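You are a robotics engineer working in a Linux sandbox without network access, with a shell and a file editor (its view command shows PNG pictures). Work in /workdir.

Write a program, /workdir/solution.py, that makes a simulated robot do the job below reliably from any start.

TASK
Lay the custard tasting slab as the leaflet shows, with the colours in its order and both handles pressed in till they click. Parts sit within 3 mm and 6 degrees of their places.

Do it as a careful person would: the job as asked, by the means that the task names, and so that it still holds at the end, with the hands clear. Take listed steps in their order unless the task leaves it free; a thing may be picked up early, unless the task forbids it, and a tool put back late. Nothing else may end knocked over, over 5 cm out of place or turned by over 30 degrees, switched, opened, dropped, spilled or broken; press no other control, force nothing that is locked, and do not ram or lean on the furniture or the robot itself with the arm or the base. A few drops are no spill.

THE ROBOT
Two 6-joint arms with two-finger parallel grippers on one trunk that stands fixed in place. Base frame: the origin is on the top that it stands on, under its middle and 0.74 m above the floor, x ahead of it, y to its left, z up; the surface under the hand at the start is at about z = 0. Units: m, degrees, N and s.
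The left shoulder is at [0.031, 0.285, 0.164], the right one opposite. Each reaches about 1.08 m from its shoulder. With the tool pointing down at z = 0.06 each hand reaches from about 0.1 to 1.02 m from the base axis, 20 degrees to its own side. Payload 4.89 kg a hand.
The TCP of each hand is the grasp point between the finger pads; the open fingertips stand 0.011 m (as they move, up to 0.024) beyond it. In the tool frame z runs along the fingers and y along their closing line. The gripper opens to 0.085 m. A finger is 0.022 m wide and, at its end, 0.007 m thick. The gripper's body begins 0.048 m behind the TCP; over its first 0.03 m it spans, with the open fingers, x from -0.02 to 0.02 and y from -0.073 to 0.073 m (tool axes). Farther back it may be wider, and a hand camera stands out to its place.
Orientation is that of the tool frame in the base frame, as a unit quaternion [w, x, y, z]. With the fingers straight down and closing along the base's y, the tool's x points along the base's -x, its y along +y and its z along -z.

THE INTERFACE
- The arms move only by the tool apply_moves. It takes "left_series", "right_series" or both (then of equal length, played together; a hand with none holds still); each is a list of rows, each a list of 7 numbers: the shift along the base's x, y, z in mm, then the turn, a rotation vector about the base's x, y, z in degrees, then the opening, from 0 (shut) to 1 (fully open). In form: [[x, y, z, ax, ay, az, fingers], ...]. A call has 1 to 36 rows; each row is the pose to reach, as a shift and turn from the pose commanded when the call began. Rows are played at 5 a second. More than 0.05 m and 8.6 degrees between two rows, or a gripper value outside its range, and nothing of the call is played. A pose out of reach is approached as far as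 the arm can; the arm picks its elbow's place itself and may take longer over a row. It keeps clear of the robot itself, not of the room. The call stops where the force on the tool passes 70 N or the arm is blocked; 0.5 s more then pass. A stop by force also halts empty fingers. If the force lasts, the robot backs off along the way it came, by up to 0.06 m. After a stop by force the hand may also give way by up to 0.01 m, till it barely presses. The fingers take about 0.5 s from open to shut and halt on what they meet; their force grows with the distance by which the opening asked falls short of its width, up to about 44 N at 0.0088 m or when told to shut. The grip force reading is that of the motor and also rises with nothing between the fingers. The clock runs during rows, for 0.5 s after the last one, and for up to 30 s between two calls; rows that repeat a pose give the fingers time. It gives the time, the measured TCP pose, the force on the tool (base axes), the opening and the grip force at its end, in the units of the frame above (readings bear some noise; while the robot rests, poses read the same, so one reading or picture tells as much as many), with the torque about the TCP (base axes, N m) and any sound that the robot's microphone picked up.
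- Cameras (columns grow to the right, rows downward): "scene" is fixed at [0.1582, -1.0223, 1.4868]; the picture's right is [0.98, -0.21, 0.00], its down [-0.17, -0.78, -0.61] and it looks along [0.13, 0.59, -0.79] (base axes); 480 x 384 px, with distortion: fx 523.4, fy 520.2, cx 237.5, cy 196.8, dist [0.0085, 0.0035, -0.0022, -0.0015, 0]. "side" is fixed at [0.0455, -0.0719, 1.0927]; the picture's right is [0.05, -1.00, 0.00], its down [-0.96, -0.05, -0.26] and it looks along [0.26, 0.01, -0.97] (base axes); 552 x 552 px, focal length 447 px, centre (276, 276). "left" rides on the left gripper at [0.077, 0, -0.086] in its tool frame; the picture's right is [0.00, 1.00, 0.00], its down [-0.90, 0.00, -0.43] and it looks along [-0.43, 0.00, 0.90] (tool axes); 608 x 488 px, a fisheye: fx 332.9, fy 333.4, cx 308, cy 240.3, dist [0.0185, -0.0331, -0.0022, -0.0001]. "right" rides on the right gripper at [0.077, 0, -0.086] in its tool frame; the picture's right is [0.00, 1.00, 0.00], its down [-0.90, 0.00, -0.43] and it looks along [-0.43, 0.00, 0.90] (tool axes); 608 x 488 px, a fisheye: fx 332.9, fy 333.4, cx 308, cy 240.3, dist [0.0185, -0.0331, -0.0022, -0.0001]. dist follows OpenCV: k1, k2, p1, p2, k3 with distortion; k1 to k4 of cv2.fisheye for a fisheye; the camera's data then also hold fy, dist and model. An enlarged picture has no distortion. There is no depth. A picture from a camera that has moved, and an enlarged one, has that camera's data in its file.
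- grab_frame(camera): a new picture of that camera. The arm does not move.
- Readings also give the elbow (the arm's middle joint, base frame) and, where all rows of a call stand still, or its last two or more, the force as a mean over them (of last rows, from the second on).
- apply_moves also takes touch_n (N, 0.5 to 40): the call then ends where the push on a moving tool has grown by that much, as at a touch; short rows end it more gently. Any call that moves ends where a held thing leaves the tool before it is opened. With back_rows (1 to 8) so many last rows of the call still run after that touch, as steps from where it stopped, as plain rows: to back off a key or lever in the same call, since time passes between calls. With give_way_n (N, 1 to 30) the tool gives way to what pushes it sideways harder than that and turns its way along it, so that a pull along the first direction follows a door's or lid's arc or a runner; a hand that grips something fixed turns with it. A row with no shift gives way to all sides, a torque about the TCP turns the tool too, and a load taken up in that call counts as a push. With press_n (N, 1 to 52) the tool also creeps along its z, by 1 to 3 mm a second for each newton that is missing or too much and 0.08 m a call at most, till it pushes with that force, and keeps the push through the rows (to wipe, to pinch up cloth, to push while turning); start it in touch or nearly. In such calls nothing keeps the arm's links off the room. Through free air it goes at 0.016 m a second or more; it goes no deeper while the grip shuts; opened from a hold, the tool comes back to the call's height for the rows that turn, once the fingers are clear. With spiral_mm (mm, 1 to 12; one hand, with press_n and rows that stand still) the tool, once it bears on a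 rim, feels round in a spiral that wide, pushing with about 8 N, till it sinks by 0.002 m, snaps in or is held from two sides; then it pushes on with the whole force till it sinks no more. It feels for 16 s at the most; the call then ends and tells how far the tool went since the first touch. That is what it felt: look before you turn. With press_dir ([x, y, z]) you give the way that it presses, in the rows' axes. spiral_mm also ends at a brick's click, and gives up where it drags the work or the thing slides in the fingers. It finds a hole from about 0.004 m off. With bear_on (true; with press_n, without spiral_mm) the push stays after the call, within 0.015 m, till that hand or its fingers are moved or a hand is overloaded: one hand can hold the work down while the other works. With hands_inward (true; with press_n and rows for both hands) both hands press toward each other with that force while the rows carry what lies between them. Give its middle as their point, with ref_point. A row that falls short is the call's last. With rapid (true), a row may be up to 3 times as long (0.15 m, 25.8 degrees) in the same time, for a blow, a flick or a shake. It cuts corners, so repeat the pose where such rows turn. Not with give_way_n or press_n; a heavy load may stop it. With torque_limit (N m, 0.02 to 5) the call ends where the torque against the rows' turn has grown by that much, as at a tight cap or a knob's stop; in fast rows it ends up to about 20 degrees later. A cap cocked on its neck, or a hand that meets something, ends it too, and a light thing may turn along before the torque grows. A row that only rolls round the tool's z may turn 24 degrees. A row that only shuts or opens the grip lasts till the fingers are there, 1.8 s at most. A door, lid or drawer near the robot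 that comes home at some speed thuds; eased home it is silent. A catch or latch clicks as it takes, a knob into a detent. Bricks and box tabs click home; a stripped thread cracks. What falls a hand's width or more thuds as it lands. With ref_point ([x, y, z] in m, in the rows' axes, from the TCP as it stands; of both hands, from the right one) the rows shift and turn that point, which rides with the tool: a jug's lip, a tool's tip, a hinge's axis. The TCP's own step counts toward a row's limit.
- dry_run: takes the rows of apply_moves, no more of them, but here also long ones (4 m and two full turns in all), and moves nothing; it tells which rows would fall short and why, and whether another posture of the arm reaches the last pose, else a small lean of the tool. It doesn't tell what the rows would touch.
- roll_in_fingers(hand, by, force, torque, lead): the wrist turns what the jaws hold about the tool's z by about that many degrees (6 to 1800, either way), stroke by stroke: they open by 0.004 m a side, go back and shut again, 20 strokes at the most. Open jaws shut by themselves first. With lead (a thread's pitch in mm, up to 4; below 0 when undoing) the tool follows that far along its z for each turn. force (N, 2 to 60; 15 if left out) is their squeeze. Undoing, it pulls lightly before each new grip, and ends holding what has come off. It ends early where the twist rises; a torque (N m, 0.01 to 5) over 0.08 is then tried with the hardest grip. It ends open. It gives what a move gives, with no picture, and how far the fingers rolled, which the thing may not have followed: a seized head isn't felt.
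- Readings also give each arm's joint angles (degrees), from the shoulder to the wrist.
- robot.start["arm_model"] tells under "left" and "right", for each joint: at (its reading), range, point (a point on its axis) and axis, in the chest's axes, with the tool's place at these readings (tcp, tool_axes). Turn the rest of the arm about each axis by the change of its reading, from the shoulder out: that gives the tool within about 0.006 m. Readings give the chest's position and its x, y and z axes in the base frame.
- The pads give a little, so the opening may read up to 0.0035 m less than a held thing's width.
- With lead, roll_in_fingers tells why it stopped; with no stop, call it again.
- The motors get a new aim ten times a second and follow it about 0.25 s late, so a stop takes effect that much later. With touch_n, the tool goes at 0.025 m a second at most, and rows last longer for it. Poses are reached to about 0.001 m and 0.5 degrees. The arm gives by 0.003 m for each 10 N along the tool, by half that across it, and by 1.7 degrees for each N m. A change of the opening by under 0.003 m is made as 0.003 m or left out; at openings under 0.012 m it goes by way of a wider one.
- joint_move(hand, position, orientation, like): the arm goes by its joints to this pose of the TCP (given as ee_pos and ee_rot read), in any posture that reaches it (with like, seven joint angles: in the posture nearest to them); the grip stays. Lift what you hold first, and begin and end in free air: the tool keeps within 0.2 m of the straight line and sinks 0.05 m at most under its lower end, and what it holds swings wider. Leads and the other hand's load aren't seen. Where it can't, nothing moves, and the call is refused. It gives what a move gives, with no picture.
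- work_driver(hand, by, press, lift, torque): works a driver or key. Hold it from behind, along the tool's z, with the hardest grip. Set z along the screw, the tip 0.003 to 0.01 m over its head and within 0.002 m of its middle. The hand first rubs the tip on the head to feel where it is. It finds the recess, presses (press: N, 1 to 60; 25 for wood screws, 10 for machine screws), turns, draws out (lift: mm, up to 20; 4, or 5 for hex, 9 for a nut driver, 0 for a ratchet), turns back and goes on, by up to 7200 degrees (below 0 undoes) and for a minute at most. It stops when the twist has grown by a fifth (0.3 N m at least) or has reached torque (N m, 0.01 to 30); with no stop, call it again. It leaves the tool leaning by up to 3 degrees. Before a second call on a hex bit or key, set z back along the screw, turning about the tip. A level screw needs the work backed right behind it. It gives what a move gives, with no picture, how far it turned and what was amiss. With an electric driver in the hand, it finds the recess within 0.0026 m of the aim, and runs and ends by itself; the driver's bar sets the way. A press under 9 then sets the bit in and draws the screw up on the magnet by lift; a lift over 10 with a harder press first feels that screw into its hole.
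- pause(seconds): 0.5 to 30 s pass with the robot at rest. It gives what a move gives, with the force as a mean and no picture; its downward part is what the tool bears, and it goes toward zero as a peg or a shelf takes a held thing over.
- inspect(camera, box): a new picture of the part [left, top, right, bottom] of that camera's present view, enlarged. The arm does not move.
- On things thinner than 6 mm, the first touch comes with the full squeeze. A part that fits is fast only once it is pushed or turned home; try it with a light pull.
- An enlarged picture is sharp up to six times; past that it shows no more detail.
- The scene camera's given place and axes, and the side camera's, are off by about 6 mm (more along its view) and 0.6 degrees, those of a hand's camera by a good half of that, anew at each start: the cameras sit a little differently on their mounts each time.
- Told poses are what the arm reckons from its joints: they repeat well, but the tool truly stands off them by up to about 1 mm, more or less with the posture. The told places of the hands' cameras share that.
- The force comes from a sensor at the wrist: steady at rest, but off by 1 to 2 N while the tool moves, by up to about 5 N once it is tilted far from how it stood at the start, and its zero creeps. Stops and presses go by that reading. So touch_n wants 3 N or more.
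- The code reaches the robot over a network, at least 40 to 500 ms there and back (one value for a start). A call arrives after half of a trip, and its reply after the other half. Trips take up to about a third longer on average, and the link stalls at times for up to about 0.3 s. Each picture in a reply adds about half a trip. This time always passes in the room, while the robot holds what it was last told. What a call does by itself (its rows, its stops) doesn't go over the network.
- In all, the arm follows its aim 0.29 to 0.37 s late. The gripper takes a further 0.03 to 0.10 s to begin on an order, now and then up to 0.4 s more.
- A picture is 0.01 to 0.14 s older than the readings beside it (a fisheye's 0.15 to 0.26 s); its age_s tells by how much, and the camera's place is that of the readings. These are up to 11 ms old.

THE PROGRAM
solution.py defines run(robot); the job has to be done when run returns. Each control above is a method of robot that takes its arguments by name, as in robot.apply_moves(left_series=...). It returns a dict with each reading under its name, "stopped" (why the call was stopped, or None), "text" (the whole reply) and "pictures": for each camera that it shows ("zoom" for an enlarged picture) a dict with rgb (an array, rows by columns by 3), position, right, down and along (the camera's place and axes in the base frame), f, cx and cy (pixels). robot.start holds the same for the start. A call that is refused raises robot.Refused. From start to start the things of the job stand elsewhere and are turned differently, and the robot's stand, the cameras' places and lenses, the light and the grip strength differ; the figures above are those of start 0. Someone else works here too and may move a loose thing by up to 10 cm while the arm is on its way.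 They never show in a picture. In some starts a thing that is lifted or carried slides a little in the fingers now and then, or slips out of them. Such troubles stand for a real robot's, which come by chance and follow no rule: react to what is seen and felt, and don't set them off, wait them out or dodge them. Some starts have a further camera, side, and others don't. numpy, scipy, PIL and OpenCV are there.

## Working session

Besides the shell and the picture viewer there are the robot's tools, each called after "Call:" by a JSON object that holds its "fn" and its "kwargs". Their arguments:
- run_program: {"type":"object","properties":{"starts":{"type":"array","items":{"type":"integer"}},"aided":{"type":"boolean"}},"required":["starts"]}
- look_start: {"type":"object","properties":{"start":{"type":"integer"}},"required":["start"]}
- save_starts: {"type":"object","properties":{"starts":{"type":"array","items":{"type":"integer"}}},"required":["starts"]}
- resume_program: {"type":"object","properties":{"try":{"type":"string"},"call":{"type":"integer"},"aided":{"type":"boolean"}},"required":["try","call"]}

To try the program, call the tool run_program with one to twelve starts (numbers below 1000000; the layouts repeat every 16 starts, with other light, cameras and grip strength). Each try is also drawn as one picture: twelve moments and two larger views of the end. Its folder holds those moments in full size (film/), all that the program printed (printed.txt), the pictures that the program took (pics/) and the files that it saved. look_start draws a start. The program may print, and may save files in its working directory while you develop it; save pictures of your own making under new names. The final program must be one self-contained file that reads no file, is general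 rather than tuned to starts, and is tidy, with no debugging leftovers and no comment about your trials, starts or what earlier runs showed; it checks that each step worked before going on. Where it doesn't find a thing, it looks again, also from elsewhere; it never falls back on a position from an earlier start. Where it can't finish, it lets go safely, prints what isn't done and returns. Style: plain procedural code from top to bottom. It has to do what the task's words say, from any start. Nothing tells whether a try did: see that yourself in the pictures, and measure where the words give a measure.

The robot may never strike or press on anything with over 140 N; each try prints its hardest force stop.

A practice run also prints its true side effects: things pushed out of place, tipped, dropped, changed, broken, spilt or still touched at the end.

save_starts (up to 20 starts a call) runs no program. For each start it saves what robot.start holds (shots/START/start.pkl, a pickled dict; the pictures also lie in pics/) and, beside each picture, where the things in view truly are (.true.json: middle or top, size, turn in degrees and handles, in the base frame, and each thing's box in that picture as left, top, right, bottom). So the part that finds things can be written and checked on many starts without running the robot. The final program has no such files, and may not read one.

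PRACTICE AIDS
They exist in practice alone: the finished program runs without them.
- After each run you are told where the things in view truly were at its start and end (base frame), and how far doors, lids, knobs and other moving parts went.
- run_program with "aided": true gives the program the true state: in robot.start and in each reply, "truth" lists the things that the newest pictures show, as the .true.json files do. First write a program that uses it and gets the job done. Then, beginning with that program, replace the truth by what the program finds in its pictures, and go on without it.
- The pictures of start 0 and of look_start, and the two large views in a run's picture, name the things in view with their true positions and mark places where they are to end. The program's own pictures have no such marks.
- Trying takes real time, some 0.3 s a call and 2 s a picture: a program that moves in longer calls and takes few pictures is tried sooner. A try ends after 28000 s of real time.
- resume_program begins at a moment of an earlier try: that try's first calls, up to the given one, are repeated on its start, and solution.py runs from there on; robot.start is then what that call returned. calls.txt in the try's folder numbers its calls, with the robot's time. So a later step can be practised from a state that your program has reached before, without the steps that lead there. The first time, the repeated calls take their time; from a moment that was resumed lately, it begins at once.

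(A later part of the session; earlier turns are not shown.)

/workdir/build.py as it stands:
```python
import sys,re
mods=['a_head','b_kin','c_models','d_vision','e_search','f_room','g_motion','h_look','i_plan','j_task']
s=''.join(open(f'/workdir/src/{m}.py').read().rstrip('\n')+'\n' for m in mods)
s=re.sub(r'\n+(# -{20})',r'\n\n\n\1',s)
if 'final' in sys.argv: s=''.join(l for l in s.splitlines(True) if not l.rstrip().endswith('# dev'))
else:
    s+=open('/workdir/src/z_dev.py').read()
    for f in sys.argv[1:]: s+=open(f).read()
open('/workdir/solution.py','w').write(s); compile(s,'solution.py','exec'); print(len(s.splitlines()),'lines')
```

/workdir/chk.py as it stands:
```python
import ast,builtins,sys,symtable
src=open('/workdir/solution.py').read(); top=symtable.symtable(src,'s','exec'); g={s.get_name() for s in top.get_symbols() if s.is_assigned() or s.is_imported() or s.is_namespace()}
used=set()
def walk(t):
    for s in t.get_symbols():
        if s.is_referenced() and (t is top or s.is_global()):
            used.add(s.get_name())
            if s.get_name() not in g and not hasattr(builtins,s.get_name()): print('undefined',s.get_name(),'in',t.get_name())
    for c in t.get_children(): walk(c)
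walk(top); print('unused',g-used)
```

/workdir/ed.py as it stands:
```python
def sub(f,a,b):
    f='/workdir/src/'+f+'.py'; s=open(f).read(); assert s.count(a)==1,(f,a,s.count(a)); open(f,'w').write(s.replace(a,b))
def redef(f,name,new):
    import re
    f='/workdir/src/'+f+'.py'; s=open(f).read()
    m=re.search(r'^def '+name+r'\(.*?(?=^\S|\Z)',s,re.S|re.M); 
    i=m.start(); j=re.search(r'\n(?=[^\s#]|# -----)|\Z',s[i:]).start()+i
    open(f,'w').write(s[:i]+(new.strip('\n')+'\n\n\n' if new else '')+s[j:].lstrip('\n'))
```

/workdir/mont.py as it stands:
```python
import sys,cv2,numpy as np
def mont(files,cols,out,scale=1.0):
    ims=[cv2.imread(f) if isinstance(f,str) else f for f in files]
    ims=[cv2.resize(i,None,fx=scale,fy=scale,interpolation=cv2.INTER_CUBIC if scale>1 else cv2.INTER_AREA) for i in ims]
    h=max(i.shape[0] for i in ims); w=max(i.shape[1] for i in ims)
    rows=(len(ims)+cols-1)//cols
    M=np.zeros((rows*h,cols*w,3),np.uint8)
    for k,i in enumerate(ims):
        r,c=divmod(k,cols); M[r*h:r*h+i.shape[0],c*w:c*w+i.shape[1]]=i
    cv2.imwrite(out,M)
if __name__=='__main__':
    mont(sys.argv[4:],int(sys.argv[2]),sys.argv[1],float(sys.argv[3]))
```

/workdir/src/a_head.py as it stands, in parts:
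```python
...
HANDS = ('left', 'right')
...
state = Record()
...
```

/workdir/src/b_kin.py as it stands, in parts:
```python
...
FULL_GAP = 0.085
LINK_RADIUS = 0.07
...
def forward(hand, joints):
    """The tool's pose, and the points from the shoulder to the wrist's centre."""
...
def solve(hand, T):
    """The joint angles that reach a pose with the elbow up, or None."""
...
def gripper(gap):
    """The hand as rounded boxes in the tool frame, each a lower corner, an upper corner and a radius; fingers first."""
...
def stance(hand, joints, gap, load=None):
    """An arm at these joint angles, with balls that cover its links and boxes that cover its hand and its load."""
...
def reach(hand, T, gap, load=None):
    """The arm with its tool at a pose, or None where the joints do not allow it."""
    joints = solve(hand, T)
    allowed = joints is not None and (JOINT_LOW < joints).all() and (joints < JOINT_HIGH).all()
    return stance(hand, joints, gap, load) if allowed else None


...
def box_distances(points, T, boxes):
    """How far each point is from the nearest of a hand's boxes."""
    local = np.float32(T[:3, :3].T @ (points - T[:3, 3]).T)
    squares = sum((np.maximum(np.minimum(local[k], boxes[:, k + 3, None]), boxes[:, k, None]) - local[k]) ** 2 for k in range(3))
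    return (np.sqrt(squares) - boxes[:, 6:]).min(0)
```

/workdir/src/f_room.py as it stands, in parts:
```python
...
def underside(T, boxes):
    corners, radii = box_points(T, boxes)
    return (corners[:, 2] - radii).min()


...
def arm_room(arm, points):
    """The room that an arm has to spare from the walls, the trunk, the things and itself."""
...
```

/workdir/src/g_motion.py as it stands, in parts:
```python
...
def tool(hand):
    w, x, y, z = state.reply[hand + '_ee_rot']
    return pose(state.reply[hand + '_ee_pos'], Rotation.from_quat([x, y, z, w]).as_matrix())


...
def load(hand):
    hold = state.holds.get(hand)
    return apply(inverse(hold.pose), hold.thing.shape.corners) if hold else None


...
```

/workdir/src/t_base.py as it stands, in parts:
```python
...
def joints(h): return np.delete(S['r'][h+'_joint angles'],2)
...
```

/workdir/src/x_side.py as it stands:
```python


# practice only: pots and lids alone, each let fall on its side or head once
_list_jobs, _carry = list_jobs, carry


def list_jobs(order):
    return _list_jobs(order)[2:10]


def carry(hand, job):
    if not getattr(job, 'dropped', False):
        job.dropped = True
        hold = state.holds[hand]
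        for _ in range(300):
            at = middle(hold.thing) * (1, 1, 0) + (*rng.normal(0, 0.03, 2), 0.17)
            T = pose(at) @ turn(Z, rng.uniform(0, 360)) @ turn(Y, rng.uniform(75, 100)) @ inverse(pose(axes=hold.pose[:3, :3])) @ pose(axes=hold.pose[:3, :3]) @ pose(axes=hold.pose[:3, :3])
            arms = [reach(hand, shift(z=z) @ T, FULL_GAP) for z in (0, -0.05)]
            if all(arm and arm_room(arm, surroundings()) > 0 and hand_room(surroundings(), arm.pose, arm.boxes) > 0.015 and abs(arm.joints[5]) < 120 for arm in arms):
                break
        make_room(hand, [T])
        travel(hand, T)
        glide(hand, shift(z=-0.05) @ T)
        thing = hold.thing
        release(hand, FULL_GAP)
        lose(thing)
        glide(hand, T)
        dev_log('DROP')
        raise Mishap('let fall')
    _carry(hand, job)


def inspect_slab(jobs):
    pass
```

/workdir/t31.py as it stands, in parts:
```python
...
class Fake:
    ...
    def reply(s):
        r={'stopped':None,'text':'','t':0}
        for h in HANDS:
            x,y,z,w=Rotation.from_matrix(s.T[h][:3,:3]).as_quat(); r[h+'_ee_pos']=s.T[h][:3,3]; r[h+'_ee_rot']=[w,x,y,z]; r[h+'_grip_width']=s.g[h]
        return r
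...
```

```bash
cd /workdir && grep -v -e register runs/023_start2/log.txt | grep -A22 'JOB green pot' | cut -c1-230; echo; grep -v -e register runs/023_start7/log.txt | grep -A14 'JOB lid at 105' | cut -c1-230; grep -n -i -e 'force' -e block runs/023_start2/calls.txt | head; cat src/f_room.py src/b_kin.py
```

```text
 579  504 JOB green pot at 105 mm
 579  504 plan green pot [0.341 0.471 0.0270] (left 0.874 [0.0000 0.0000 0.0300] 0.0722 0.676)
 590  512 pregrasp green pot 0.943 mm[-0.5 0.6 0.0] deg[-0.1 -0.9 -0.0]
 590  512    pic 025_pre_green_pot
 596  515 at mm[0.3 0.3 0.7] deg[-0.3 0.1 -0.0] (0.200 -0.100 -0.900) False
 599  517 grip left green pot 0.0543 0.0562 (-0.700 -0.200 -0.500)
 614  532    | left 1 stopped in row 1 (left hand): the force on the tool passed its limit at 361 N (the readings are from after the stop); the commanded pose is now the measured one
 617  534    | left 8 left hand out of reach, approached as far as the arm can: row 1 (row 1: joint 5 at its end (1 is at the shoulder); short by 0.018 m and 2.0 degrees) / stopped in row 2 (left hand): the force on the tool passe
 617  534 MISHAP green pot at 105 mm the left arm did not get through: stopped in row 2 (left hand): the force on the tool passed its limit at 116 N (the readings are from after the stop); the commanded pose is now the measured on
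 619  535 MISHAP green pot at 105 mm the left arm did not get through: it fell short
 645  557 recheck board 0.889 mm[7.4 3.3 0.3] deg[-0.0 -0.1 0.7]
 645  557 recheck lid 0.943 mm[5.5 2.8 -0.2] deg[0.0 -0.4 0.3]
 645  557 recheck lid 0.924 mm[6.0 4.3 1.6] deg[3.5 0.1 -1.1]
 645  561    pic 026_survey_slab
 645  561 plan green pot [0.309 0.530 0.0246] (left 0.947 [0.0000 0.0000 0.0300] 0.0722 18.0)
 656  569 pregrasp green pot 0.958 mm[-0.6 0.5 0.4] deg[0.5 -0.3 0.2]
 656  569    pic 027_pre_green_pot
 663  573 at mm[-0.7 -0.1 -0.3] deg[0.2 -0.1 0.4] (-0.700 0.500 -1.3) False
 665  575 grip left green pot 0.0553 0.0562 (-0.600 -0.300 -1.1)
 668  578 carry left 0.508 None
 688  604 hold green pot 0.935 mm[-1.2 0.5 0.5] deg[0.2 0.5 -0.0]
 688  604    pic 028_hold_green_pot
 696  611 lower 4 mm[-0.0 -0.5 -0.6] deg[0.0 0.0 0.0] (0.100 0.0000 -0.300) True 0

1063 1107 JOB lid at 105 mm
1063 1107 plan lid [0.526 0.526 0.0228] (left 1.0 [0.0000 0.0000 0.0245] 0.0320 5.8)
1074 1117 pregrasp lid 0.937 mm[1.8 0.3 -0.1] deg[0.2 -0.3 0.0]
1074 1117    pic 048_pre_lid
1078 1120 at mm[-0.1 0.1 0.0] deg[-0.3 -0.2 0.3] (-0.100 -0.300 -0.500) False
1079 1122 grip left lid 0.0156 0.0160 (0.700 -0.400 -0.200)
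1085 1130    | left 33 the left forearm leant on something, up to 38 N / hardest press of base, trunk or arm so far: 37 N / stopped in row 13 (left hand): the arm was blocked (forearm on something outside); the commanded pose is n
1085 1130 MISHAP lid at 105 mm the left arm did not get through: stopped in row 13 (left hand): the arm was blocked (forearm on something outside); the commanded pose is now the measured one
1085 1130 carry left 0.592 None
1090 1136    | right 22 the left forearm leant on something, up to 4 N / hardest press of base, trunk or arm so far: 37 N
1095 1142    | left 23 hardest press of base, trunk or arm so far: 37 N
1097 1144    | left 6 hardest press of base, trunk or arm so far: 37 N
1102 1149    | right 17 hardest press of base, trunk or arm so far: 37 N
1102 1152 hold lid 0.897 mm[1.6 -0.6 -0.7] deg[-0.6 -2.8 0.1]
1102 1152    pic 049_hold_lid


# ---------------------------------------------------------------- room to move

TRANSIT, BACK_OFF = 0.09, 0.05
PARKED = np.array([15, -25, 65, 40, 90, 0])
TABLE_SPOTS = block(np.arange(0.14, 0.6, 0.02), np.arange(-0.42, 0.56, 0.02), [0])
TRUNK = np.linspace((0.01, 0, 0.03), (-0.2, 0, 0.9), 25)


def surroundings(left_out=None):
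    """Points on all that stands about, from the lowest to the highest."""
    absent = [left_out] + [hold.thing for hold in state.holds.values()]
    points = np.vstack([apply(thing.pose, thing.shape.skin) for thing in state.things
                        if thing.pose is not None and not any(thing is other for other in absent)])
    points = points[points[:, 2] > 2 * MM]
    return points[np.argsort(points[:, 2])]


def above(points, height):
    return points[np.searchsorted(points[:, 2], height):]


def underside(T, boxes):
    corners, radii = box_points(T, boxes)
    return (corners[:, 2] - radii).min()


def risen(T, boxes):
    """The pose, raised if need be so that the hand passes over any loose part."""
    return shift(z=max(0, TRANSIT - underside(T, boxes))) @ T


def hand_room(points, T, boxes, enough=0.02):
    """How far a hand is from the points and from the table, up to what is enough."""
    height = underside(T, boxes)
    points = above(points, height - enough)
    low, high = (boxes[:, :3] - boxes[:, 6:]).min(0), (boxes[:, 3:6] + boxes[:, 6:]).max(0)
    near = (np.abs((points - T[:3, 3]) @ T[:3, :3] - (low + high) / 2) < (high - low) / 2 + enough).all(1)
    return box_distances(points[near], T, boxes).min(initial=min(height, enough))


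def arm_room(arm, points):
    """The room that an arm has to spare from the walls, the trunk, the things and itself."""
    corners, radii = box_points(arm.pose, arm.boxes)
    centres, radii = np.vstack([corners, arm.balls]), np.append(radii, np.full(len(arm.balls), LINK_RADIUS))
    wrist = arm.balls[-5:]
    return min((state.walls - centres[:, :2] - radii[:, None]).min(), (cdist(TRUNK, centres) - radii).min() - 0.055,
               cdist(wrist, above(points, wrist[:, 2].min() - 0.1)).min(initial=wrist[:, 2].min()) - LINK_RADIUS - 0.01,
               box_distances(arm.balls[:11], arm.pose, arm.boxes).min() - 0.092)


def hands_apart(A, a_boxes, B, b_boxes):
    sides = ((*box_points(A, a_boxes, LATTICE), B, b_boxes), (*box_points(B, b_boxes, LATTICE), A, a_boxes))
    return min((box_distances(points, T, boxes) - radii).min() for points, radii, T, boxes in sides)


def arms_apart(a, b):
    """The room between two arms; their links are given 2 cm more than their hands."""
    links = min(cdist(a.balls, b.balls).min() - LINK_RADIUS, box_distances(a.balls, b.pose, b.boxes).min(),
                box_distances(b.balls, a.pose, a.boxes).min()) - LINK_RADIUS - 0.02
    return links if links > 0.2 else min(links, hands_apart(a.pose, a.boxes, b.pose, b.boxes))


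def rows_through(hand, corners):
    """Joint angles along straight legs in joint space, as far apart as rows may be."""
    rows = []
    for first, last in zip(corners, corners[1:]):
        shares = np.linspace(0, 1, 25)
        poses = [forward(hand, first + share * (last - first))[0] for share in shares]
        steps = [max(np.linalg.norm(offset) / 0.036, np.linalg.norm(rotation) / 6.5) + 1e-6
                 for offset, rotation in map(difference, poses, poses[1:])]
        run = np.append(0, np.cumsum(steps))
        rows += [first + share * (last - first) for share in np.interp(np.linspace(0, run[-1], int(run[-1]) + 2)[1:], run, shares)]
    return rows


def route(first, last, other, gap, load, tries=80):
    """Tool poses that take an arm from one stance to another, clear of everything; None if no way is found."""
    hand, points = first.hand, surroundings()

    def spare(arm):
        return np.array([arm_room(arm, points), hand_room(points, arm.pose, arm.boxes) - 0.018,
                         underside(arm.pose, arm.boxes) - TRANSIT + 0.01, arms_apart(arm, other) - 0.02,
                         0 if load is None else (max(angle(end.pose[:3, 2], -Z) for end in (first, last)) + 10
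                                                 - angle(arm.pose[:3, 2], -Z)) * MM])

    ends = [(arm.pose[:3, 3], spare(arm)) for arm in (first, last)]

    def is_clear(arm):
        needed = [np.minimum(0, room + 0.15 * max(0, np.linalg.norm(arm.pose[:3, 3] - at) - 0.03)) for at, room in ends]
        return (spare(arm) > np.minimum(*needed) - 2 * MM).all()

    def detours():
        yield []
        for height in (0.04, 0.1, 0.18):
            yield [reach(hand, shift(z=height) @ arm.pose, gap) for arm in (first, last)]
        for spread in np.linspace(0.03, 0.15, tries):
            middle = forward(hand, first.joints + rng.uniform(0.2, 0.8) * (last.joints - first.joints))[0]
            yield [reach(hand, displaced(middle, rng.normal((0, 0, spread), spread), rng.normal(0, 80 * spread, 3)), gap, load)]
        yield [stance(hand, PARKED, gap, load)]

    for detour in detours():
        if all(arm and is_clear(arm) for arm in detour):
            arms = [stance(hand, joints, gap, load) for joints in rows_through(hand, [arm.joints for arm in (first, *detour, last)])]
            if all(map(is_clear, arms)):
                return [arm.pose for arm in arms]
    return None

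# ---------------------------------------------------------------- the arms and grippers

UPPER_ARM, FOREARM, WRIST_OFFSET, WRIST, HAND_LENGTH = 0.425, 0.392, 0.134, 0.1, 0.242
JOINT_LOW = np.array([-160, -85, 10, -55, 20, -168])
JOINT_HIGH = np.array([160, 100, 157, 260, 160, 168])
FULL_GAP = 0.085
LINK_RADIUS = 0.07
DOWN = turn(Y, 180)
CAMERA = shift(0.077, 0, -0.086) @ turn(Y, -25.5) @ turn(Z, 90)
CORNERS, LATTICE = (block(*[np.linspace(0, 1, count)] * 3) for count in (2, 5))


def shoulder(hand):
    return np.array([0.06, 0.42 * SIDE[hand], 0.164])


def arm_plane(hand, swing):
    """The directions along the arm and along its elbow's axis, for a swing in radians."""
    c, s = np.cos(swing), np.sin(swing)
    return np.array([c, s, 0]), SIDE[hand] * np.array([s, -c, 0])


def forward(hand, joints):
    """The tool's pose, and the points from the shoulder to the wrist's centre."""
    s, q = SIDE[hand], np.radians(joints)
    ahead, across = arm_plane(hand, -s * q[0])
    upper, fore, link = (np.sin(a) * ahead + np.cos(a) * Z for a in (q[1], q[1] + q[2], q[1] + q[2] - q[3] + np.pi / 2))
    chain = np.cumsum([shoulder(hand), UPPER_ARM * upper, FOREARM * fore, WRIST_OFFSET * across, WRIST * link], axis=0)
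    z = np.cos(q[4]) * across + s * np.sin(q[4]) * cross(link, across)
    x = -np.cos(q[5]) * link + s * np.sin(q[5]) * cross(z, link)
    return pose(chain[-1] + HAND_LENGTH * z, np.array([x, cross(z, x), z]).T), chain


def solve(hand, T):
    """The joint angles that reach a pose with the elbow up, or None."""
    s, x, z = SIDE[hand], T[:3, 0], T[:3, 2]
    wrist = T[:3, 3] - HAND_LENGTH * z - shoulder(hand)
    radius = np.hypot(wrist[0], wrist[1])
    if radius <= WRIST_OFFSET:
        return None
    swing = np.arctan2(wrist[1], wrist[0]) + s * np.arcsin(WRIST_OFFSET / radius)
    ahead, across = arm_plane(hand, swing)
    link = s * unit(cross(across, z))
    out, up = (wrist - WRIST * link) @ ahead, (wrist - WRIST * link)[2]
    bend = (out ** 2 + up ** 2 - UPPER_ARM ** 2 - FOREARM ** 2) / (2 * UPPER_ARM * FOREARM)
    if abs(bend) > 1:
        return None
    elbow = np.arccos(bend)
    lift = np.arctan2(out, up) - np.arctan2(FOREARM * np.sin(elbow), UPPER_ARM + FOREARM * bend)
    pitch = lift + elbow + np.pi / 2 - np.arctan2(link @ ahead, link[2]) % (2 * np.pi)
    roll = np.arctan2(s * cross(link, x) @ z, -link @ x)
    return np.degrees([-s * swing, lift, elbow, pitch, np.arccos(np.clip(z @ across, -1, 1)), roll])


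def fingertip(gap):
    """How far the fingertips stand beyond the TCP."""
    return np.sqrt(0.057 ** 2 - (gap / 2 - 0.006) ** 2) - 0.033


@functools.cache
def gripper(gap):
    """The hand as rounded boxes in the tool frame, each a lower corner, an upper corner and a radius; fingers first."""
    tip, g = fingertip(gap) / MM, gap / 2 / MM
    finger = [(-11, g, tip - 38, 11, g + 7, tip, 0), (-11, g, tip - 38, 11, g + 15, tip - 6, 0),
              (-14, g, tip - 55, 14, g + 32, tip - 38, 0), (-20, g, -70, 20, min(77, g + 50), tip - 55, 0)]
    mirrored = [(x0, -y1, z0, x1, -y0, z1, r) for x0, y0, z0, x1, y1, z1, r in finger]
    body = [(-20, -70, -90, 20, 70, -48, 0), (-55, -28, -125, 99, 28, -78, 0), (0, 0, -242, 0, 0, -120, 45),
            (0, 0, -242, 0, 0, -242, 68)]
    return np.float32(finger + mirrored + body) * MM


def stance(hand, joints, gap, load=None):
    """An arm at these joint angles, with balls that cover its links and boxes that cover its hand and its load."""
    T, chain = forward(hand, joints)
    upper_arm = np.linspace(*chain[:2], 8) + 0.138 * unit(chain[3] - chain[2])
    balls = np.vstack([np.linspace(chain[0] * (1, 1, 0), chain[0], 3), upper_arm, np.linspace(*chain[1:3], 7), chain[3]])
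    boxes = gripper(gap) if load is None else np.vstack([gripper(gap), np.float32([*load.min(0), *load.max(0), 0])])
    return Record(hand=hand, joints=joints, pose=T, balls=balls, boxes=boxes)


def reach(hand, T, gap, load=None):
    """The arm with its tool at a pose, or None where the joints do not allow it."""
    joints = solve(hand, T)
    allowed = joints is not None and (JOINT_LOW < joints).all() and (joints < JOINT_HIGH).all()
    return stance(hand, joints, gap, load) if allowed else None


def box_points(T, boxes, lattice=CORNERS):
    """Points through a hand's boxes, and the radius at each."""
    points = boxes[:, None, :3] + lattice * (boxes[:, None, 3:6] - boxes[:, None, :3])
    return apply(T, points.reshape(-1, 3)), np.repeat(boxes[:, 6], len(lattice))


def box_distances(points, T, boxes):
    """How far each point is from the nearest of a hand's boxes."""
    local = np.float32(T[:3, :3].T @ (points - T[:3, 3]).T)
    squares = sum((np.maximum(np.minimum(local[k], boxes[:, k + 3, None]), boxes[:, k, None]) - local[k]) ** 2 for k in range(3))
    return (np.sqrt(squares) - boxes[:, 6:]).min(0)
```

```bash
cd /workdir && awk '{print}' runs/023_start2/calls.txt | grep -n -E ' (59[6-9]|60[0-9]|61[0-9])\.' | cut -c1-260; echo; grep -E ' (107[89]|108[0-9]|109[0-5])\.' runs/023_start7/calls.txt | cut -c1-260; cat runs/0{16,19,21,22}*/log.txt | grep -E 'leant|hardest press|blocked' | cut -c1-200 | head
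```

```text
246:246 596.2 s apply_moves
247:247 598.7 s apply_moves
248:248 601.1 s apply_moves
249:249 607.2 s apply_moves
250:250 610.6 s apply_moves
251:251 612.2 s apply_moves
252:252 614.5 s apply_moves
253:253 617.1 s apply_moves
254:254 619.1 s apply_moves

504 1078.9 s apply_moves
505 1081.2 s apply_moves
506 1085.0 s apply_moves
507 1090.1 s apply_moves
508 1095.4 s apply_moves
```

```bash
cd /workdir && cat > src/x_probe.py <<'EOF'


def run(robot):
    vars(state).update(robot=robot, reply=robot.start, things=[], holds={}, walls=np.array([0.66, 0.66]), gaps={hand: FULL_GAP for hand in HANDS})
    np.set_printoptions(precision=3, suppress=True)
    print(state.reply['text'][:900])
    for hand in ['left']:
        T = tool(hand)
        print(T, solve(hand, T), state.reply[hand + '_joint angles'])
        arm = stance(hand, np.delete(state.reply[hand + '_joint angles'], 2), FULL_GAP)
        print('underside', underside(T, arm.boxes), 'reach', reach(hand, T, FULL_GAP) is not None, 'room', arm_room(arm, np.array([[9, 9, 9.0]])))
        print(arm.balls[-9:], forward(hand, arm.joints)[1])
    for camera in ('scene', 'left'):
        robot.grab_frame(camera=camera)
EOF
python build.py src/x_probe.py; grep walls runs/023_start*/log.txt
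```

```text
1943 lines
runs/023_start2/log.txt: 112   83 walls (0.640 0.730)
runs/023_start7/log.txt:  94   75 walls (0.700 0.735)
```

Call:
{"fn": "resume_program", "kwargs": {"try": "023_start2", "call": 251, "aided": true}}

```text
start 2: the program ran to its end; ended at 613 s after 2 calls; force stops 0; side effects: flight pot pistachio is still touched; picture: runs/024_start2/film.png
truly, at the start (base frame, m): marble slab middle [0.37, 0.055, 0.011], turned -90.0 degrees; yellow custard pot middle [0.253, 0.384, 0.027], turned -90.0 degrees; yellow flavour tag middle [0.293, -0.17, 0.027], turned -90.0 degrees; brown custard pot middle [0.362, 0.375, 0.027], turned -40.0 degrees; brown flavour tag middle [0.233, -0.17, 0.027], turned -90.0 degrees; pink custard pot middle [0.253, 0.472, 0.027], turned -90.0 degrees; pink flavour tag middle [0.293, -0.235, 0.027], turned -90.0 degrees; green custard pot middle [0.34, 0.472, 0.027], turned -90.0 degrees; green flavour tag middle [0.233, -0.235, 0.027], turned -90.0 degrees; glass lid middle [0.416, 0.472, 0.024], turned -90.0 degrees; glass lid middle [0.518, 0.5, 0.024], turned -22.0 degrees; glass lid middle [0.451, 0.303, 0.024], turned 16.0 degrees; glass lid middle [0.496, 0.384, 0.024], turned -90.0 degrees; tasting spoon middle [0.452, -0.18, 0.024], turned -90.0 degrees; tasting spoon middle [0.452, -0.233, 0.024], turned -90.0 degrees; tasting spoon middle [0.452, -0.286, 0.024], turned -90.0 degrees
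truly, at the end (base frame, m): marble slab middle [0.37, 0.055, 0.011], turned -90.0 degrees; yellow custard pot middle [0.365, 0.16, 0.032], turned 147.0 degrees; yellow flavour tag middle [0.293, -0.17, 0.027], turned -90.0 degrees; brown custard pot middle [0.364, 0.09, 0.032], turned -155.0 degrees; brown flavour tag middle [0.233, -0.17, 0.027], turned -90.0 degrees; pink custard pot middle [0.365, 0.019, 0.032], turned 114.0 degrees; pink flavour tag middle [0.293, -0.235, 0.027], turned -90.0 degrees; green custard pot middle [0.306, 0.516, 0.12], turned 23.0 degrees; green flavour tag middle [0.233, -0.235, 0.027], turned -90.0 degrees; glass lid middle [0.416, 0.472, 0.024], turned -90.0 degrees; glass lid middle [0.518, 0.5, 0.024], turned -22.0 degrees; glass lid middle [0.451, 0.303, 0.024], turned 16.0 degrees; glass lid middle [0.496, 0.384, 0.024], turned -90.0 degrees; tasting spoon middle [0.452, -0.18, 0.024], turned -90.0 degrees; tasting spoon middle [0.452, -0.233, 0.024], turned -90.0 degrees; tasting spoon middle [0.452, -0.286, 0.024], turned -90.0 degrees
t: 612.2
left_ee_pos: [0.3111, 0.4997, 0.1201]
left_ee_rot: [-0.684, 0.708, 0.139, -0.103]
left_contact_force: [1.8, -2.1, -4.6]
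left_ft_torque: [0.44, 0.29, 0.2]
left_grip_width: 0.0543
left_finger_force: 35.3
left_joint angles: [2.4, 17.9, 0.0, 131.9, 66.2, 157.8, -93.4]
left_elbow: [0.1901, 0.4079, 0.5688]
right_ee_pos: [0.4444, -0.1157, 0.1727]
right_ee_rot: [-0.207, 0.786, -0.455, -0.364]
right_contact_force: [0.3, 1.6, 1.3]
right_ft_torque: [-0.24, -0.07, 0.04]
right_grip_width: 0.0851
right_finger_force: 0.0
right_joint angles: [1.4, 8.1, 0.0, 113.5, 92.1, 48.3, -130.0]
right_elbow: [0.1199, -0.4118, 0.5851]
left joints allow a turn about the tool's z of: [0.0, -120.0]
chest position: [-0.0, 0.0001, 0.1639]
chest axes: [[1.0, 0.0, 0.0], [0.0, 1.0, 0.0], [0.0, 0.0, 1.0]]
[[ 0.94   0.056 -0.336  0.311]
 [ 0.338 -0.025  0.941  0.5  ]
 [ 0.044 -0.998 -0.042  0.12 ]
 [ 0.     0.     0.     1.   ]] [  2.387  17.837 131.992  66.24  157.817 -93.396] [2.4, 17.9, 0.0, 131.9, 66.2, 157.8, -93.4]
underside 0.044221639246512456 reach True room 0.13342953
[[0.185 0.277 0.568]
 [0.191 0.415 0.568]
 [0.223 0.413 0.512]
 [0.256 0.412 0.455]
 [0.289 0.41  0.399]
 [0.322 0.409 0.343]
 [0.355 0.408 0.286]
 [0.388 0.406 0.23 ]
 [0.382 0.272 0.23 ]] [[0.06  0.42  0.164]
 [0.191 0.415 0.568]
 [0.388 0.406 0.23 ]
 [0.382 0.272 0.23 ]
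 [0.393 0.272 0.13 ]]
```

Call:
{"fn": "resume_program", "kwargs": {"try": "023_start7", "call": 506, "aided": true}}

```text
start 7: the program ran to its end; ended at 1085 s after 2 calls; force stops 0; side effects: flight lid is still touched; picture: runs/025_start7/film.png
truly, at the start (base frame, m): marble slab middle [0.391, 0.068, 0.011], turned -93.0 degrees; yellow custard pot middle [0.253, 0.384, 0.027], turned -90.0 degrees; yellow flavour tag middle [0.293, -0.17, 0.027], turned -90.0 degrees; brown custard pot middle [0.34, 0.384, 0.027], turned -90.0 degrees; brown flavour tag middle [0.233, -0.17, 0.027], turned -90.0 degrees; pink custard pot middle [0.253, 0.472, 0.027], turned -90.0 degrees; pink flavour tag middle [0.293, -0.235, 0.027], turned -90.0 degrees; green custard pot middle [0.34, 0.472, 0.027], turned -90.0 degrees; green flavour tag middle [0.233, -0.235, 0.027], turned -90.0 degrees; glass lid middle [0.399, 0.303, 0.024], turned -69.0 degrees; glass lid middle [0.527, 0.525, 0.022], turned -141.0 degrees; glass lid middle [0.416, 0.384, 0.024], turned -90.0 degrees; glass lid middle [0.495, 0.307, 0.024], turned -91.0 degrees; tasting spoon middle [0.452, -0.18, 0.024], turned -90.0 degrees; tasting spoon middle [0.452, -0.233, 0.024], turned -90.0 degrees; tasting spoon middle [0.452, -0.286, 0.024], turned -90.0 degrees
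truly, at the end (base frame, m): marble slab middle [0.391, 0.068, 0.011], turned -93.0 degrees; yellow custard pot middle [0.391, 0.174, 0.032], turned -175.0 degrees; yellow flavour tag middle [0.293, -0.17, 0.027], turned -90.0 degrees; brown custard pot middle [0.389, 0.104, 0.032], turned -113.0 degrees; brown flavour tag middle [0.233, -0.17, 0.027], turned -90.0 degrees; pink custard pot middle [0.385, 0.034, 0.032], turned -80.0 degrees; pink flavour tag middle [0.293, -0.235, 0.027], turned -90.0 degrees; green custard pot middle [0.382, -0.036, 0.032], turned 91.0 degrees; green flavour tag middle [0.233, -0.235, 0.027], turned -90.0 degrees; glass lid middle [0.392, 0.173, 0.059], turned 159.0 degrees; glass lid middle [0.465, 0.454, 0.127], turned 167.0 degrees; glass lid middle [0.385, 0.033, 0.059], turned -124.0 degrees; glass lid middle [0.389, 0.104, 0.059], turned 73.0 degrees; tasting spoon middle [0.452, -0.18, 0.024], turned -90.0 degrees; tasting spoon middle [0.452, -0.233, 0.024], turned -90.0 degrees; tasting spoon middle [0.452, -0.286, 0.024], turned -90.0 degrees
t: 1085.0
left_ee_pos: [0.4715, 0.4748, 0.1444]
left_ee_rot: [-0.219, -0.363, 0.848, -0.319]
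left_contact_force: [0.6, -0.7, -0.6]
left_ft_torque: [0.09, 0.1, -0.05]
left_grip_width: 0.0156
left_finger_force: 37.0
left_joint angles: [-42.3, 9.4, 0.0, 112.3, 82.3, 64.9, -5.0]
left_elbow: [0.116, 0.4619, 0.5829]
right_ee_pos: [0.3706, 0.0448, 0.1321]
right_ee_rot: [0.046, 0.929, -0.345, 0.125]
right_contact_force: [1.5, 0.3, -0.9]
right_ft_torque: [-0.04, 0.18, -0.05]
right_grip_width: 0.0852
right_finger_force: 0.0
right_joint angles: [49.0, 16.5, 0.0, 105.1, 121.7, 105.3, -90.2]
right_elbow: [0.1342, -0.3241, 0.5711]
left joints allow a turn about the tool's z of: [170.0, -180.0]
the left forearm leant on something, up to 38 N
chest position: [-0.0, -0.0001, 0.1639]
chest axes: [[1.0, 0.0, 0.0], [0.0, 1.0, 0.0001], [0.0, -0.0001, 1.0]]
hardest press of base, trunk or arm so far: 37 N
sto
[[-0.641 -0.755 -0.14   0.471]
 [-0.476  0.533 -0.7    0.475]
 [ 0.603 -0.382 -0.701  0.144]
 [ 0.     0.     0.     1.   ]] [-42.306   9.384 112.31   82.36   64.955  -5.035] [-42.3, 9.4, 0.0, 112.3, 82.3, 64.9, -5.0]
underside 0.11131709859702074 reach True room -0.10117793408109904
[[0.204 0.365 0.583]
 [0.111 0.467 0.583]
 [0.152 0.504 0.549]
 [0.194 0.542 0.515]
 [0.235 0.579 0.48 ]
 [0.276 0.616 0.446]
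 [0.317 0.654 0.412]
 [0.358 0.691 0.377]
 [0.448 0.592 0.377]] [[0.06  0.42  0.164]
 [0.111 0.467 0.583]
 [0.358 0.691 0.377]
 [0.448 0.592 0.377]
 [0.505 0.644 0.314]]
```

```bash
cd /workdir && cat > t59.py <<'EOF'
exec(open('dev.py').read())
for gap in (0.0543,0.085):
    arm=stance('left',np.array([2.4,17.9,131.9,66.2,157.8,-93.4]),gap)
    print(gap,box_distances(arm.balls[11:18],arm.pose,arm.boxes).round(3))
D=[]
for f in glob.glob('runs/02[12]_*/*.pkl'):
    d=pickle.load(open(f,'rb'))
    for v in d['views']:
        for h,a in v['arms'].items():
            D.append((box_distances(a.balls[11:18],a.pose,gripper(FULL_GAP)).min(),a.joints[4],f))
D.sort(); print(len(D)); print(*[(round(float(a),3),round(b),c) for a,b,c in D[:400:20]],sep='\n'); print(max(d[1] for d in D))
EOF
OMP_NUM_THREADS=1 python t59.py; python - <<'EOF'
import cv2,glob,numpy as np
ims=[cv2.resize(cv2.imread(sorted(glob.glob(f'/workdir/runs/{r}/pics/*_scene.png'))[-1]),(720,576)) for r in ('024_start2','025_start7')]
cv2.imwrite('/workdir/v/m.png',np.hstack(ims))
EOF
```

```text
0.0543 [0.389 0.326 0.263 0.202 0.145 0.092 0.05 ]
0.085 [0.389 0.326 0.263 0.202 0.145 0.092 0.05 ]
7478
(0.077, 117, 'runs/021_start131/056_pre_shaker.pkl')
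(0.099, 38, 'runs/021_start123/015_hold_yellow_pot.pkl')
(0.099, 39, 'runs/021_start127/015_done_yellow_pot.pkl')
(0.099, 40, 'runs/021_start127/021_done_pink_pot.pkl')
(0.099, 40, 'runs/022_start137/052_hold_shaker.pkl')
(0.099, 41, 'runs/022_start139/061_hold_spoon.pkl')
(0.099, 41, 'runs/021_start124/055_hold_spoon.pkl')
(0.099, 42, 'runs/021_start126/011_hold_handle.pkl')
(0.099, 42, 'runs/022_start135/023_done_pink_pot.pkl')
(0.099, 43, 'runs/021_start125/075_hold_spoon.pkl')
(0.099, 45, 'runs/022_start140/023_done_pink_pot.pkl')
(0.099, 46, 'runs/021_start124/067_hold_spoon.pkl')
(0.099, 46, 'runs/022_start135/078_hold_spoon.pkl')
(0.099, 46, 'runs/022_start145/032_hold_lid.pkl')
(0.099, 46, 'runs/021_start126/076_hold_spoon.pkl')
(0.099, 49, 'runs/022_start134/008_hold_handle.pkl')
(0.099, 49, 'runs/022_start144/058_hold_spoon.pkl')
(0.099, 49, 'runs/022_start134/004_slab_slab.pkl')
(0.099, 49, 'runs/022_start138/067_hold_spoon.pkl')
(0.099, 50, 'runs/021_start125/034_done_lid.pkl')
128.0436843397822
```

View /workdir/v/m.png

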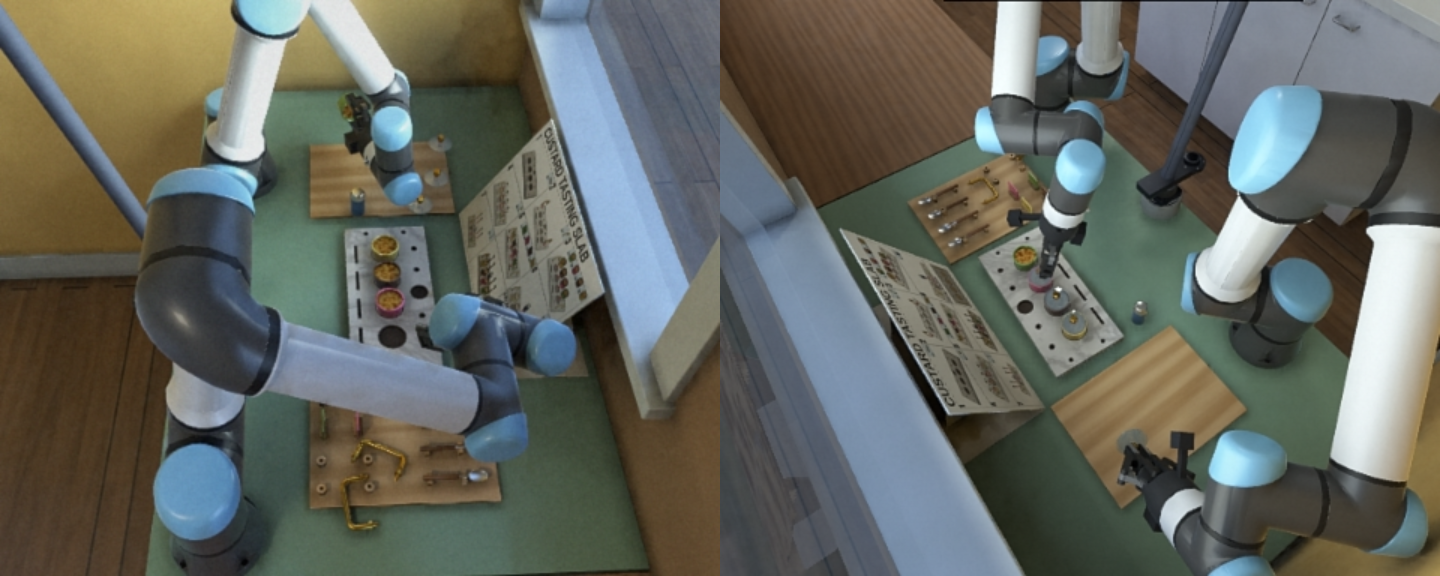

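```bash
cd /workdir && cat > p24.py <<'EOF'
from ed import *
sub('f_room','''               box_distances(arm.balls[:11], arm.pose, arm.boxes).min() - 0.092)''','''               to_hand[:11].min() - 0.092, to_hand[11:-1].min() - LINK_RADIUS)''')
sub('f_room','''    wrist = arm.balls[-5:]
''','''    wrist, to_hand = arm.balls[-5:], box_distances(arm.balls, arm.pose, arm.boxes)
''')
EOF
python p24.py; python chk.py; sed -i 's/^            if all(arm and arm_room(arm, surroundings()) > 0 and hand_room(surroundings(), arm.pose, arm.boxes) > 0.015 and abs(arm.joints\[5\]) < 120 for arm in arms):\n                break/&/' src/x_side.py; python - <<'EOF'
s=open('/workdir/src/x_side.py').read()
s=s.replace("                break\n        make_room","                break\n        else:\n            return _carry(hand, job)\n        make_room")
open('/workdir/src/x_side.py','w').write(s)
EOF
python build.py src/x_drop.py
```

```text
unused {'run'}
1982 lines
```

Call:
{"fn": "run_program", "kwargs": {"starts": [3,9,12,14], "aided": true}}

```text
start 3: the program ran to its end; ended at 7782 s after 3539 calls; force stops 0; side effects: none; picture: runs/026_start3/film.png
truly, at the start (base frame, m): marble slab middle [0.403, 0.058, 0.011], turned -90.0 degrees; yellow custard pot middle [0.253, 0.384, 0.027], turned -90.0 degrees; yellow flavour tag middle [0.293, -0.17, 0.027], turned -90.0 degrees; brown custard pot middle [0.392, 0.384, 0.027], turned 33.0 degrees; brown flavour tag middle [0.233, -0.17, 0.027], turned -90.0 degrees; pink custard pot middle [0.253, 0.472, 0.027], turned -90.0 degrees; pink flavour tag middle [0.293, -0.235, 0.027], turned -90.0 degrees; green custard pot middle [0.34, 0.472, 0.027], turned -90.0 degrees; green flavour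 tag middle [0.233, -0.235, 0.027], turned -90.0 degrees; glass lid middle [0.416, 0.472, 0.024], turned -90.0 degrees; glass lid middle [0.507, 0.505, 0.024], turned 162.0 degrees; glass lid middle [0.382, 0.298, 0.024], turned 1.0 degrees; glass lid middle [0.496, 0.384, 0.024], turned -90.0 degrees; tasting spoon middle [0.452, -0.18, 0.024], turned -90.0 degrees; tasting spoon middle [0.452, -0.233, 0.024], turned -90.0 degrees; tasting spoon middle [0.452, -0.286, 0.024], turned -90.0 degrees
truly, at the end (base frame, m): marble slab middle [0.403, 0.058, 0.011], turned -90.0 degrees; yellow custard pot middle [0.399, 0.164, 0.032], turned 166.0 degrees; yellow flavour tag middle [0.34, 0.163, 0.031], turned -90.0 degrees; brown custard pot middle [0.399, 0.093, 0.032], turned -89.0 degrees; brown flavour tag middle [0.339, 0.093, 0.031], turned -91.0 degrees; pink custard pot middle [0.399, 0.024, 0.032], turned 137.0 degrees; pink flavour tag middle [0.339, 0.024, 0.031], turned -90.0 degrees; green custard pot middle [0.4, -0.047, 0.032], turned 121.0 degrees; green flavour tag middle [0.339, -0.046, 0.031], turned -91.0 degrees; glass lid middle [0.399, 0.023, 0.059], turned 142.0 degrees; glass lid middle [0.399, -0.047, 0.059], turned 15.0 degrees; glass lid middle [0.399, 0.163, 0.059], turned -101.0 degrees; glass lid middle [0.399, 0.093, 0.059], turned 91.0 degrees; tasting spoon middle [0.461, 0.173, 0.061], turned -91.0 degrees; tasting spoon middle [0.462, 0.116, 0.061], turned -88.0 degrees; tasting spoon middle [0.461, 0.0, 0.061], turned -88.0 degrees
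handle at -162 mm: the handle slipped out
yellow pot at -105 mm: the yellow pot slipped out
lid at -35 mm: the lid slipped out
yellow tag at -105 mm: the yellow tag slipped out
brown tag at -35 mm: the brown tag slipped out
green tag at 105 mm: the green tag slipped out
shaker at 0 mm: the shaker slipped out
shaker at 0 mm: no shaker was found
shaker at 0 mm: no shaker was found
shaker at 0 mm: no shaker was found
shaker at 0 mm: no shaker was found
shaker at 0 mm: no shaker was found
shaker at 0 mm: no shaker was found
shaker at 0 mm: no shaker was found
shaker at 0 mm: no shaker was found
shaker at 0 mm: no shaker was found
shaker at 0 mm: no shaker was found
shaker at 0 mm: no shaker was found
spoon at -58 mm: the spoon slipped out
spoon at 58 mm: the spoon slipped out
Not done: shaker at 0 mm

start 9: the program ran to its end; ended at 2346 s after 1099 calls; force stops 0; side effects: none; picture: runs/026_start9/film.png
truly, at the start (base frame, m): marble slab middle [0.388, 0.062, 0.011], turned -96.0 degrees; yellow custard pot middle [0.272, 0.401, 0.027], turned -90.0 degrees; yellow flavour tag middle [0.279, -0.219, 0.027], turned -83.0 degrees; brown custard pot middle [0.366, 0.311, 0.027], turned 2.0 degrees; brown flavour tag middle [0.219, -0.226, 0.027], turned -83.0 degrees; pink custard pot middle [0.273, 0.489, 0.027], turned -90.0 degrees; pink flavour tag middle [0.287, -0.283, 0.027], turned -83.0 degrees; green custard pot middle [0.34, 0.451, 0.027], turned -2.0 degrees; green flavour tag middle [0.228, -0.291, 0.027], turned -83.0 degrees; glass lid middle [0.436, 0.487, 0.024], turned -90.0 degrees; glass lid middle [0.537, 0.503, 0.024], turned -104.0 degrees; glass lid middle [0.435, 0.399, 0.024], turned -90.0 degrees; glass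 lid middle [0.515, 0.399, 0.024], turned -90.0 degrees; tasting spoon middle [0.438, -0.208, 0.024], turned -83.0 degrees; tasting spoon middle [0.445, -0.261, 0.024], turned -83.0 degrees; tasting spoon middle [0.452, -0.313, 0.024], turned -83.0 degrees
truly, at the end (base frame, m): marble slab middle [0.388, 0.062, 0.011], turned -96.0 degrees; yellow custard pot middle [0.396, 0.166, 0.032], turned 153.0 degrees; yellow flavour tag middle [0.337, 0.174, 0.031], turned -97.0 degrees; brown custard pot middle [0.388, 0.097, 0.032], turned -54.0 degrees; brown flavour tag middle [0.329, 0.104, 0.031], turned -97.0 degrees; pink custard pot middle [0.38, 0.028, 0.032], turned 125.0 degrees; pink flavour tag middle [0.321, 0.034, 0.031], turned 84.0 degrees; green custard pot middle [0.372, -0.042, 0.032], turned -92.0 degrees; green flavour tag middle [0.313, -0.035, 0.031], turned -96.0 degrees; glass lid middle [0.381, 0.027, 0.059], turned -175.0 degrees; glass lid middle [0.373, -0.042, 0.059], turned -148.0 degrees; glass lid middle [0.396, 0.165, 0.059], turned -42.0 degrees; glass lid middle [0.387, 0.096, 0.059], turned -113.0 degrees; tasting spoon middle [0.452, 0.113, 0.061], turned -96.0 degrees; tasting spoon middle [0.439, -0.266, 0.025], turned 114.0 degrees; tasting spoon middle [0.44, -0.003, 0.061], turned -96.0 degrees
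yellow pot at -105 mm: the yellow pot slipped out
yellow pot at -105 mm: the yellow pot is not where it was
pink pot at 35 mm: the pink pot slipped out
lid at -105 mm: the lid slipped out
lid at 35 mm: the lid slipped out
lid at 105 mm: the lid slipped out
yellow tag at -105 mm: the yellow tag slipped out
green tag at 105 mm: the green tag slipped out
spoon at -115 mm: the spoon slipped out
spoon at -115 mm: no grip on the spoon is free
spoon at -115 mm: no grip on the spoon is free
spoon at -115 mm: no grip on the spoon is free
spoon at -115 mm: no grip on the spoon is free
spoon at -115 mm: no grip on the spoon is free
spoon at -115 mm: no grip on the spoon is free
spoon at -115 mm: no grip on the spoon is free
spoon at -115 mm: no grip on the spoon is free
spoon at -115 mm: no grip on the spoon is free
spoon at -115 mm: no grip on the spoon is free
spoon at -115 mm: no grip on the spoon is free
spoon at -58 mm: the spoon slipped out
spoon at -58 mm: the spoon slipped out
Not done: spoon at -115 mm

start 12: the program ran to its end; ended at 2076 s after 1029 calls; force stops 0; side effects: none; picture: runs/026_start12/film.png
truly, at the start (base frame, m): marble slab middle [0.396, 0.066, 0.011], turned -89.0 degrees; yellow custard pot middle [0.253, 0.384, 0.027], turned -90.0 degrees; yellow flavour tag middle [0.293, -0.17, 0.027], turned -90.0 degrees; brown custard pot middle [0.391, 0.394, 0.027], turned 148.0 degrees; brown flavour tag middle [0.233, -0.17, 0.027], turned -90.0 degrees; pink custard pot middle [0.253, 0.472, 0.027], turned -90.0 degrees; pink flavour tag middle [0.293, -0.235, 0.027], turned -90.0 degrees; green custard pot middle [0.34, 0.472, 0.027], turned -90.0 degrees; green flavour tag middle [0.233, -0.235, 0.027], turned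 -90.0 degrees; glass lid middle [0.416, 0.472, 0.024], turned -90.0 degrees; glass lid middle [0.511, 0.473, 0.024], turned -3.0 degrees; glass lid middle [0.433, 0.303, 0.024], turned 3.0 degrees; glass lid middle [0.496, 0.384, 0.024], turned -90.0 degrees; tasting spoon middle [0.453, -0.18, 0.024], turned -90.0 degrees; tasting spoon middle [0.453, -0.233, 0.024], turned -90.0 degrees; tasting spoon middle [0.453, -0.286, 0.024], turned -90.0 degrees
truly, at the end (base frame, m): marble slab middle [0.396, 0.066, 0.011], turned -89.0 degrees; yellow custard pot middle [0.391, 0.171, 0.032], turned -12.0 degrees; yellow flavour tag middle [0.331, 0.171, 0.031], turned -89.0 degrees; brown custard pot middle [0.392, 0.101, 0.032], turned 34.0 degrees; brown flavour tag middle [0.332, 0.1, 0.031], turned -89.0 degrees; pink custard pot middle [0.393, 0.031, 0.032], turned -46.0 degrees; pink flavour tag middle [0.333, 0.03, 0.031], turned -89.0 degrees; green custard pot middle [0.394, -0.039, 0.032], turned 51.0 degrees; green flavour tag middle [0.335, -0.04, 0.031], turned -89.0 degrees; glass lid middle [0.394, 0.03, 0.059], turned 141.0 degrees; glass lid middle [0.394, -0.039, 0.059], turned -151.0 degrees; glass lid middle [0.391, 0.171, 0.059], turned -87.0 degrees; glass lid middle [0.393, 0.101, 0.059], turned -177.0 degrees; tasting spoon middle [0.452, 0.182, 0.061], turned -87.0 degrees; tasting spoon middle [0.452, 0.125, 0.061], turned -88.0 degrees; tasting spoon middle [0.455, 0.009, 0.061], turned -89.0 degrees
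handle at 162 mm: the handle slipped out
brown pot at -35 mm: the brown pot slipped out
green pot at 105 mm: the green pot slipped out
lid at 105 mm: the lid slipped out
lid at 105 mm: the lid slipped out
pink tag at 35 mm: the pink tag slipped out
green tag at 105 mm: the green tag slipped out
green tag at 105 mm: the green tag slipped out
shaker at 0 mm: the shaker slipped out
spoon at -115 mm: the spoon slipped out
spoon at -115 mm: no grip on the spoon is free
spoon at -115 mm: no grip on the spoon is free
spoon at -115 mm: no grip on the spoon is free
spoon at -115 mm: no grip on the spoon is free
spoon at -115 mm: no grip on the spoon is free
spoon at -115 mm: no grip on the spoon is free
spoon at -58 mm: the spoon has shifted in the hand
spoon at 115 mm: the spoon is not where it was
spoon at 115 mm: the spoon slipped out
The slab is laid.

start 14: the program ran to its end; ended at 2257 s after 982 calls; force stops 0; side effects: none; picture: runs/026_start14/film.png
truly, at the start (base frame, m): marble slab middle [0.392, 0.06, 0.011], turned 96.0 degrees; yellow custard pot middle [0.253, 0.384, 0.027], turned -90.0 degrees; yellow flavour tag middle [0.275, -0.217, 0.027], turned -84.0 degrees; brown custard pot middle [0.376, 0.32, 0.027], turned 74.0 degrees; brown flavour tag middle [0.215, -0.223, 0.027], turned -84.0 degrees; pink custard pot middle [0.253, 0.472, 0.027], turned -90.0 degrees; pink flavour tag middle [0.281, -0.282, 0.027], turned -84.0 degrees; green custard pot middle [0.34, 0.472, 0.027], turned -90.0 degrees; green flavour tag middle [0.222, -0.288, 0.027], turned -84.0 degrees; glass lid middle [0.416, 0.472, 0.024], turned -90.0 degrees; glass lid middle [0.496, 0.472, 0.024], turned -90.0 degrees; glass lid middle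 [0.463, 0.301, 0.024], turned -60.0 degrees; glass lid middle [0.496, 0.384, 0.024], turned -90.0 degrees; tasting spoon middle [0.435, -0.212, 0.024], turned -84.0 degrees; tasting spoon middle [0.44, -0.264, 0.024], turned -84.0 degrees; tasting spoon middle [0.445, -0.317, 0.024], turned -84.0 degrees
truly, at the end (base frame, m): marble slab middle [0.392, 0.06, 0.011], turned 96.0 degrees; yellow custard pot middle [0.406, -0.043, 0.032], turned -150.0 degrees; yellow flavour tag middle [0.466, -0.038, 0.031], turned 95.0 degrees; brown custard pot middle [0.4, 0.025, 0.032], turned 38.0 degrees; brown flavour tag middle [0.459, 0.031, 0.031], turned -84.0 degrees; pink custard pot middle [0.392, 0.095, 0.032], turned -142.0 degrees; pink flavour tag middle [0.452, 0.102, 0.031], turned -84.0 degrees; green custard pot middle [0.386, 0.166, 0.032], turned -167.0 degrees; green flavour tag middle [0.445, 0.171, 0.031], turned -84.0 degrees; glass lid middle [0.393, 0.095, 0.059], turned -130.0 degrees; glass lid middle [0.386, 0.165, 0.059], turned -119.0 degrees; glass lid middle [0.406, -0.044, 0.059], turned 2.0 degrees; glass lid middle [0.4, 0.026, 0.059], turned -81.0 degrees; tasting spoon middle [0.346, -0.06, 0.061], turned 97.0 degrees; tasting spoon middle [0.341, -0.004, 0.061], turned 96.0 degrees; tasting spoon middle [0.328, 0.112, 0.061], turned 97.0 degrees
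handle at -162 mm: the handle slipped out
yellow pot at -105 mm: the yellow pot slipped out
brown pot at -35 mm: the brown pot slipped out
lid at -105 mm: the lid slipped out
lid at -35 mm: the lid slipped out
lid at -35 mm: the lid is not where it was
lid at 105 mm: the lid slipped out
yellow tag at -105 mm: the yellow tag slipped out
brown tag at -35 mm: the brown tag slipped out
pink tag at 35 mm: the pink tag slipped out
green tag at 105 mm: the green tag slipped out
shaker at 0 mm: no grip on the shaker is free
spoon at -115 mm: the spoon slipped out
spoon at -58 mm: the spoon has shifted in the hand
The slab is laid.
```

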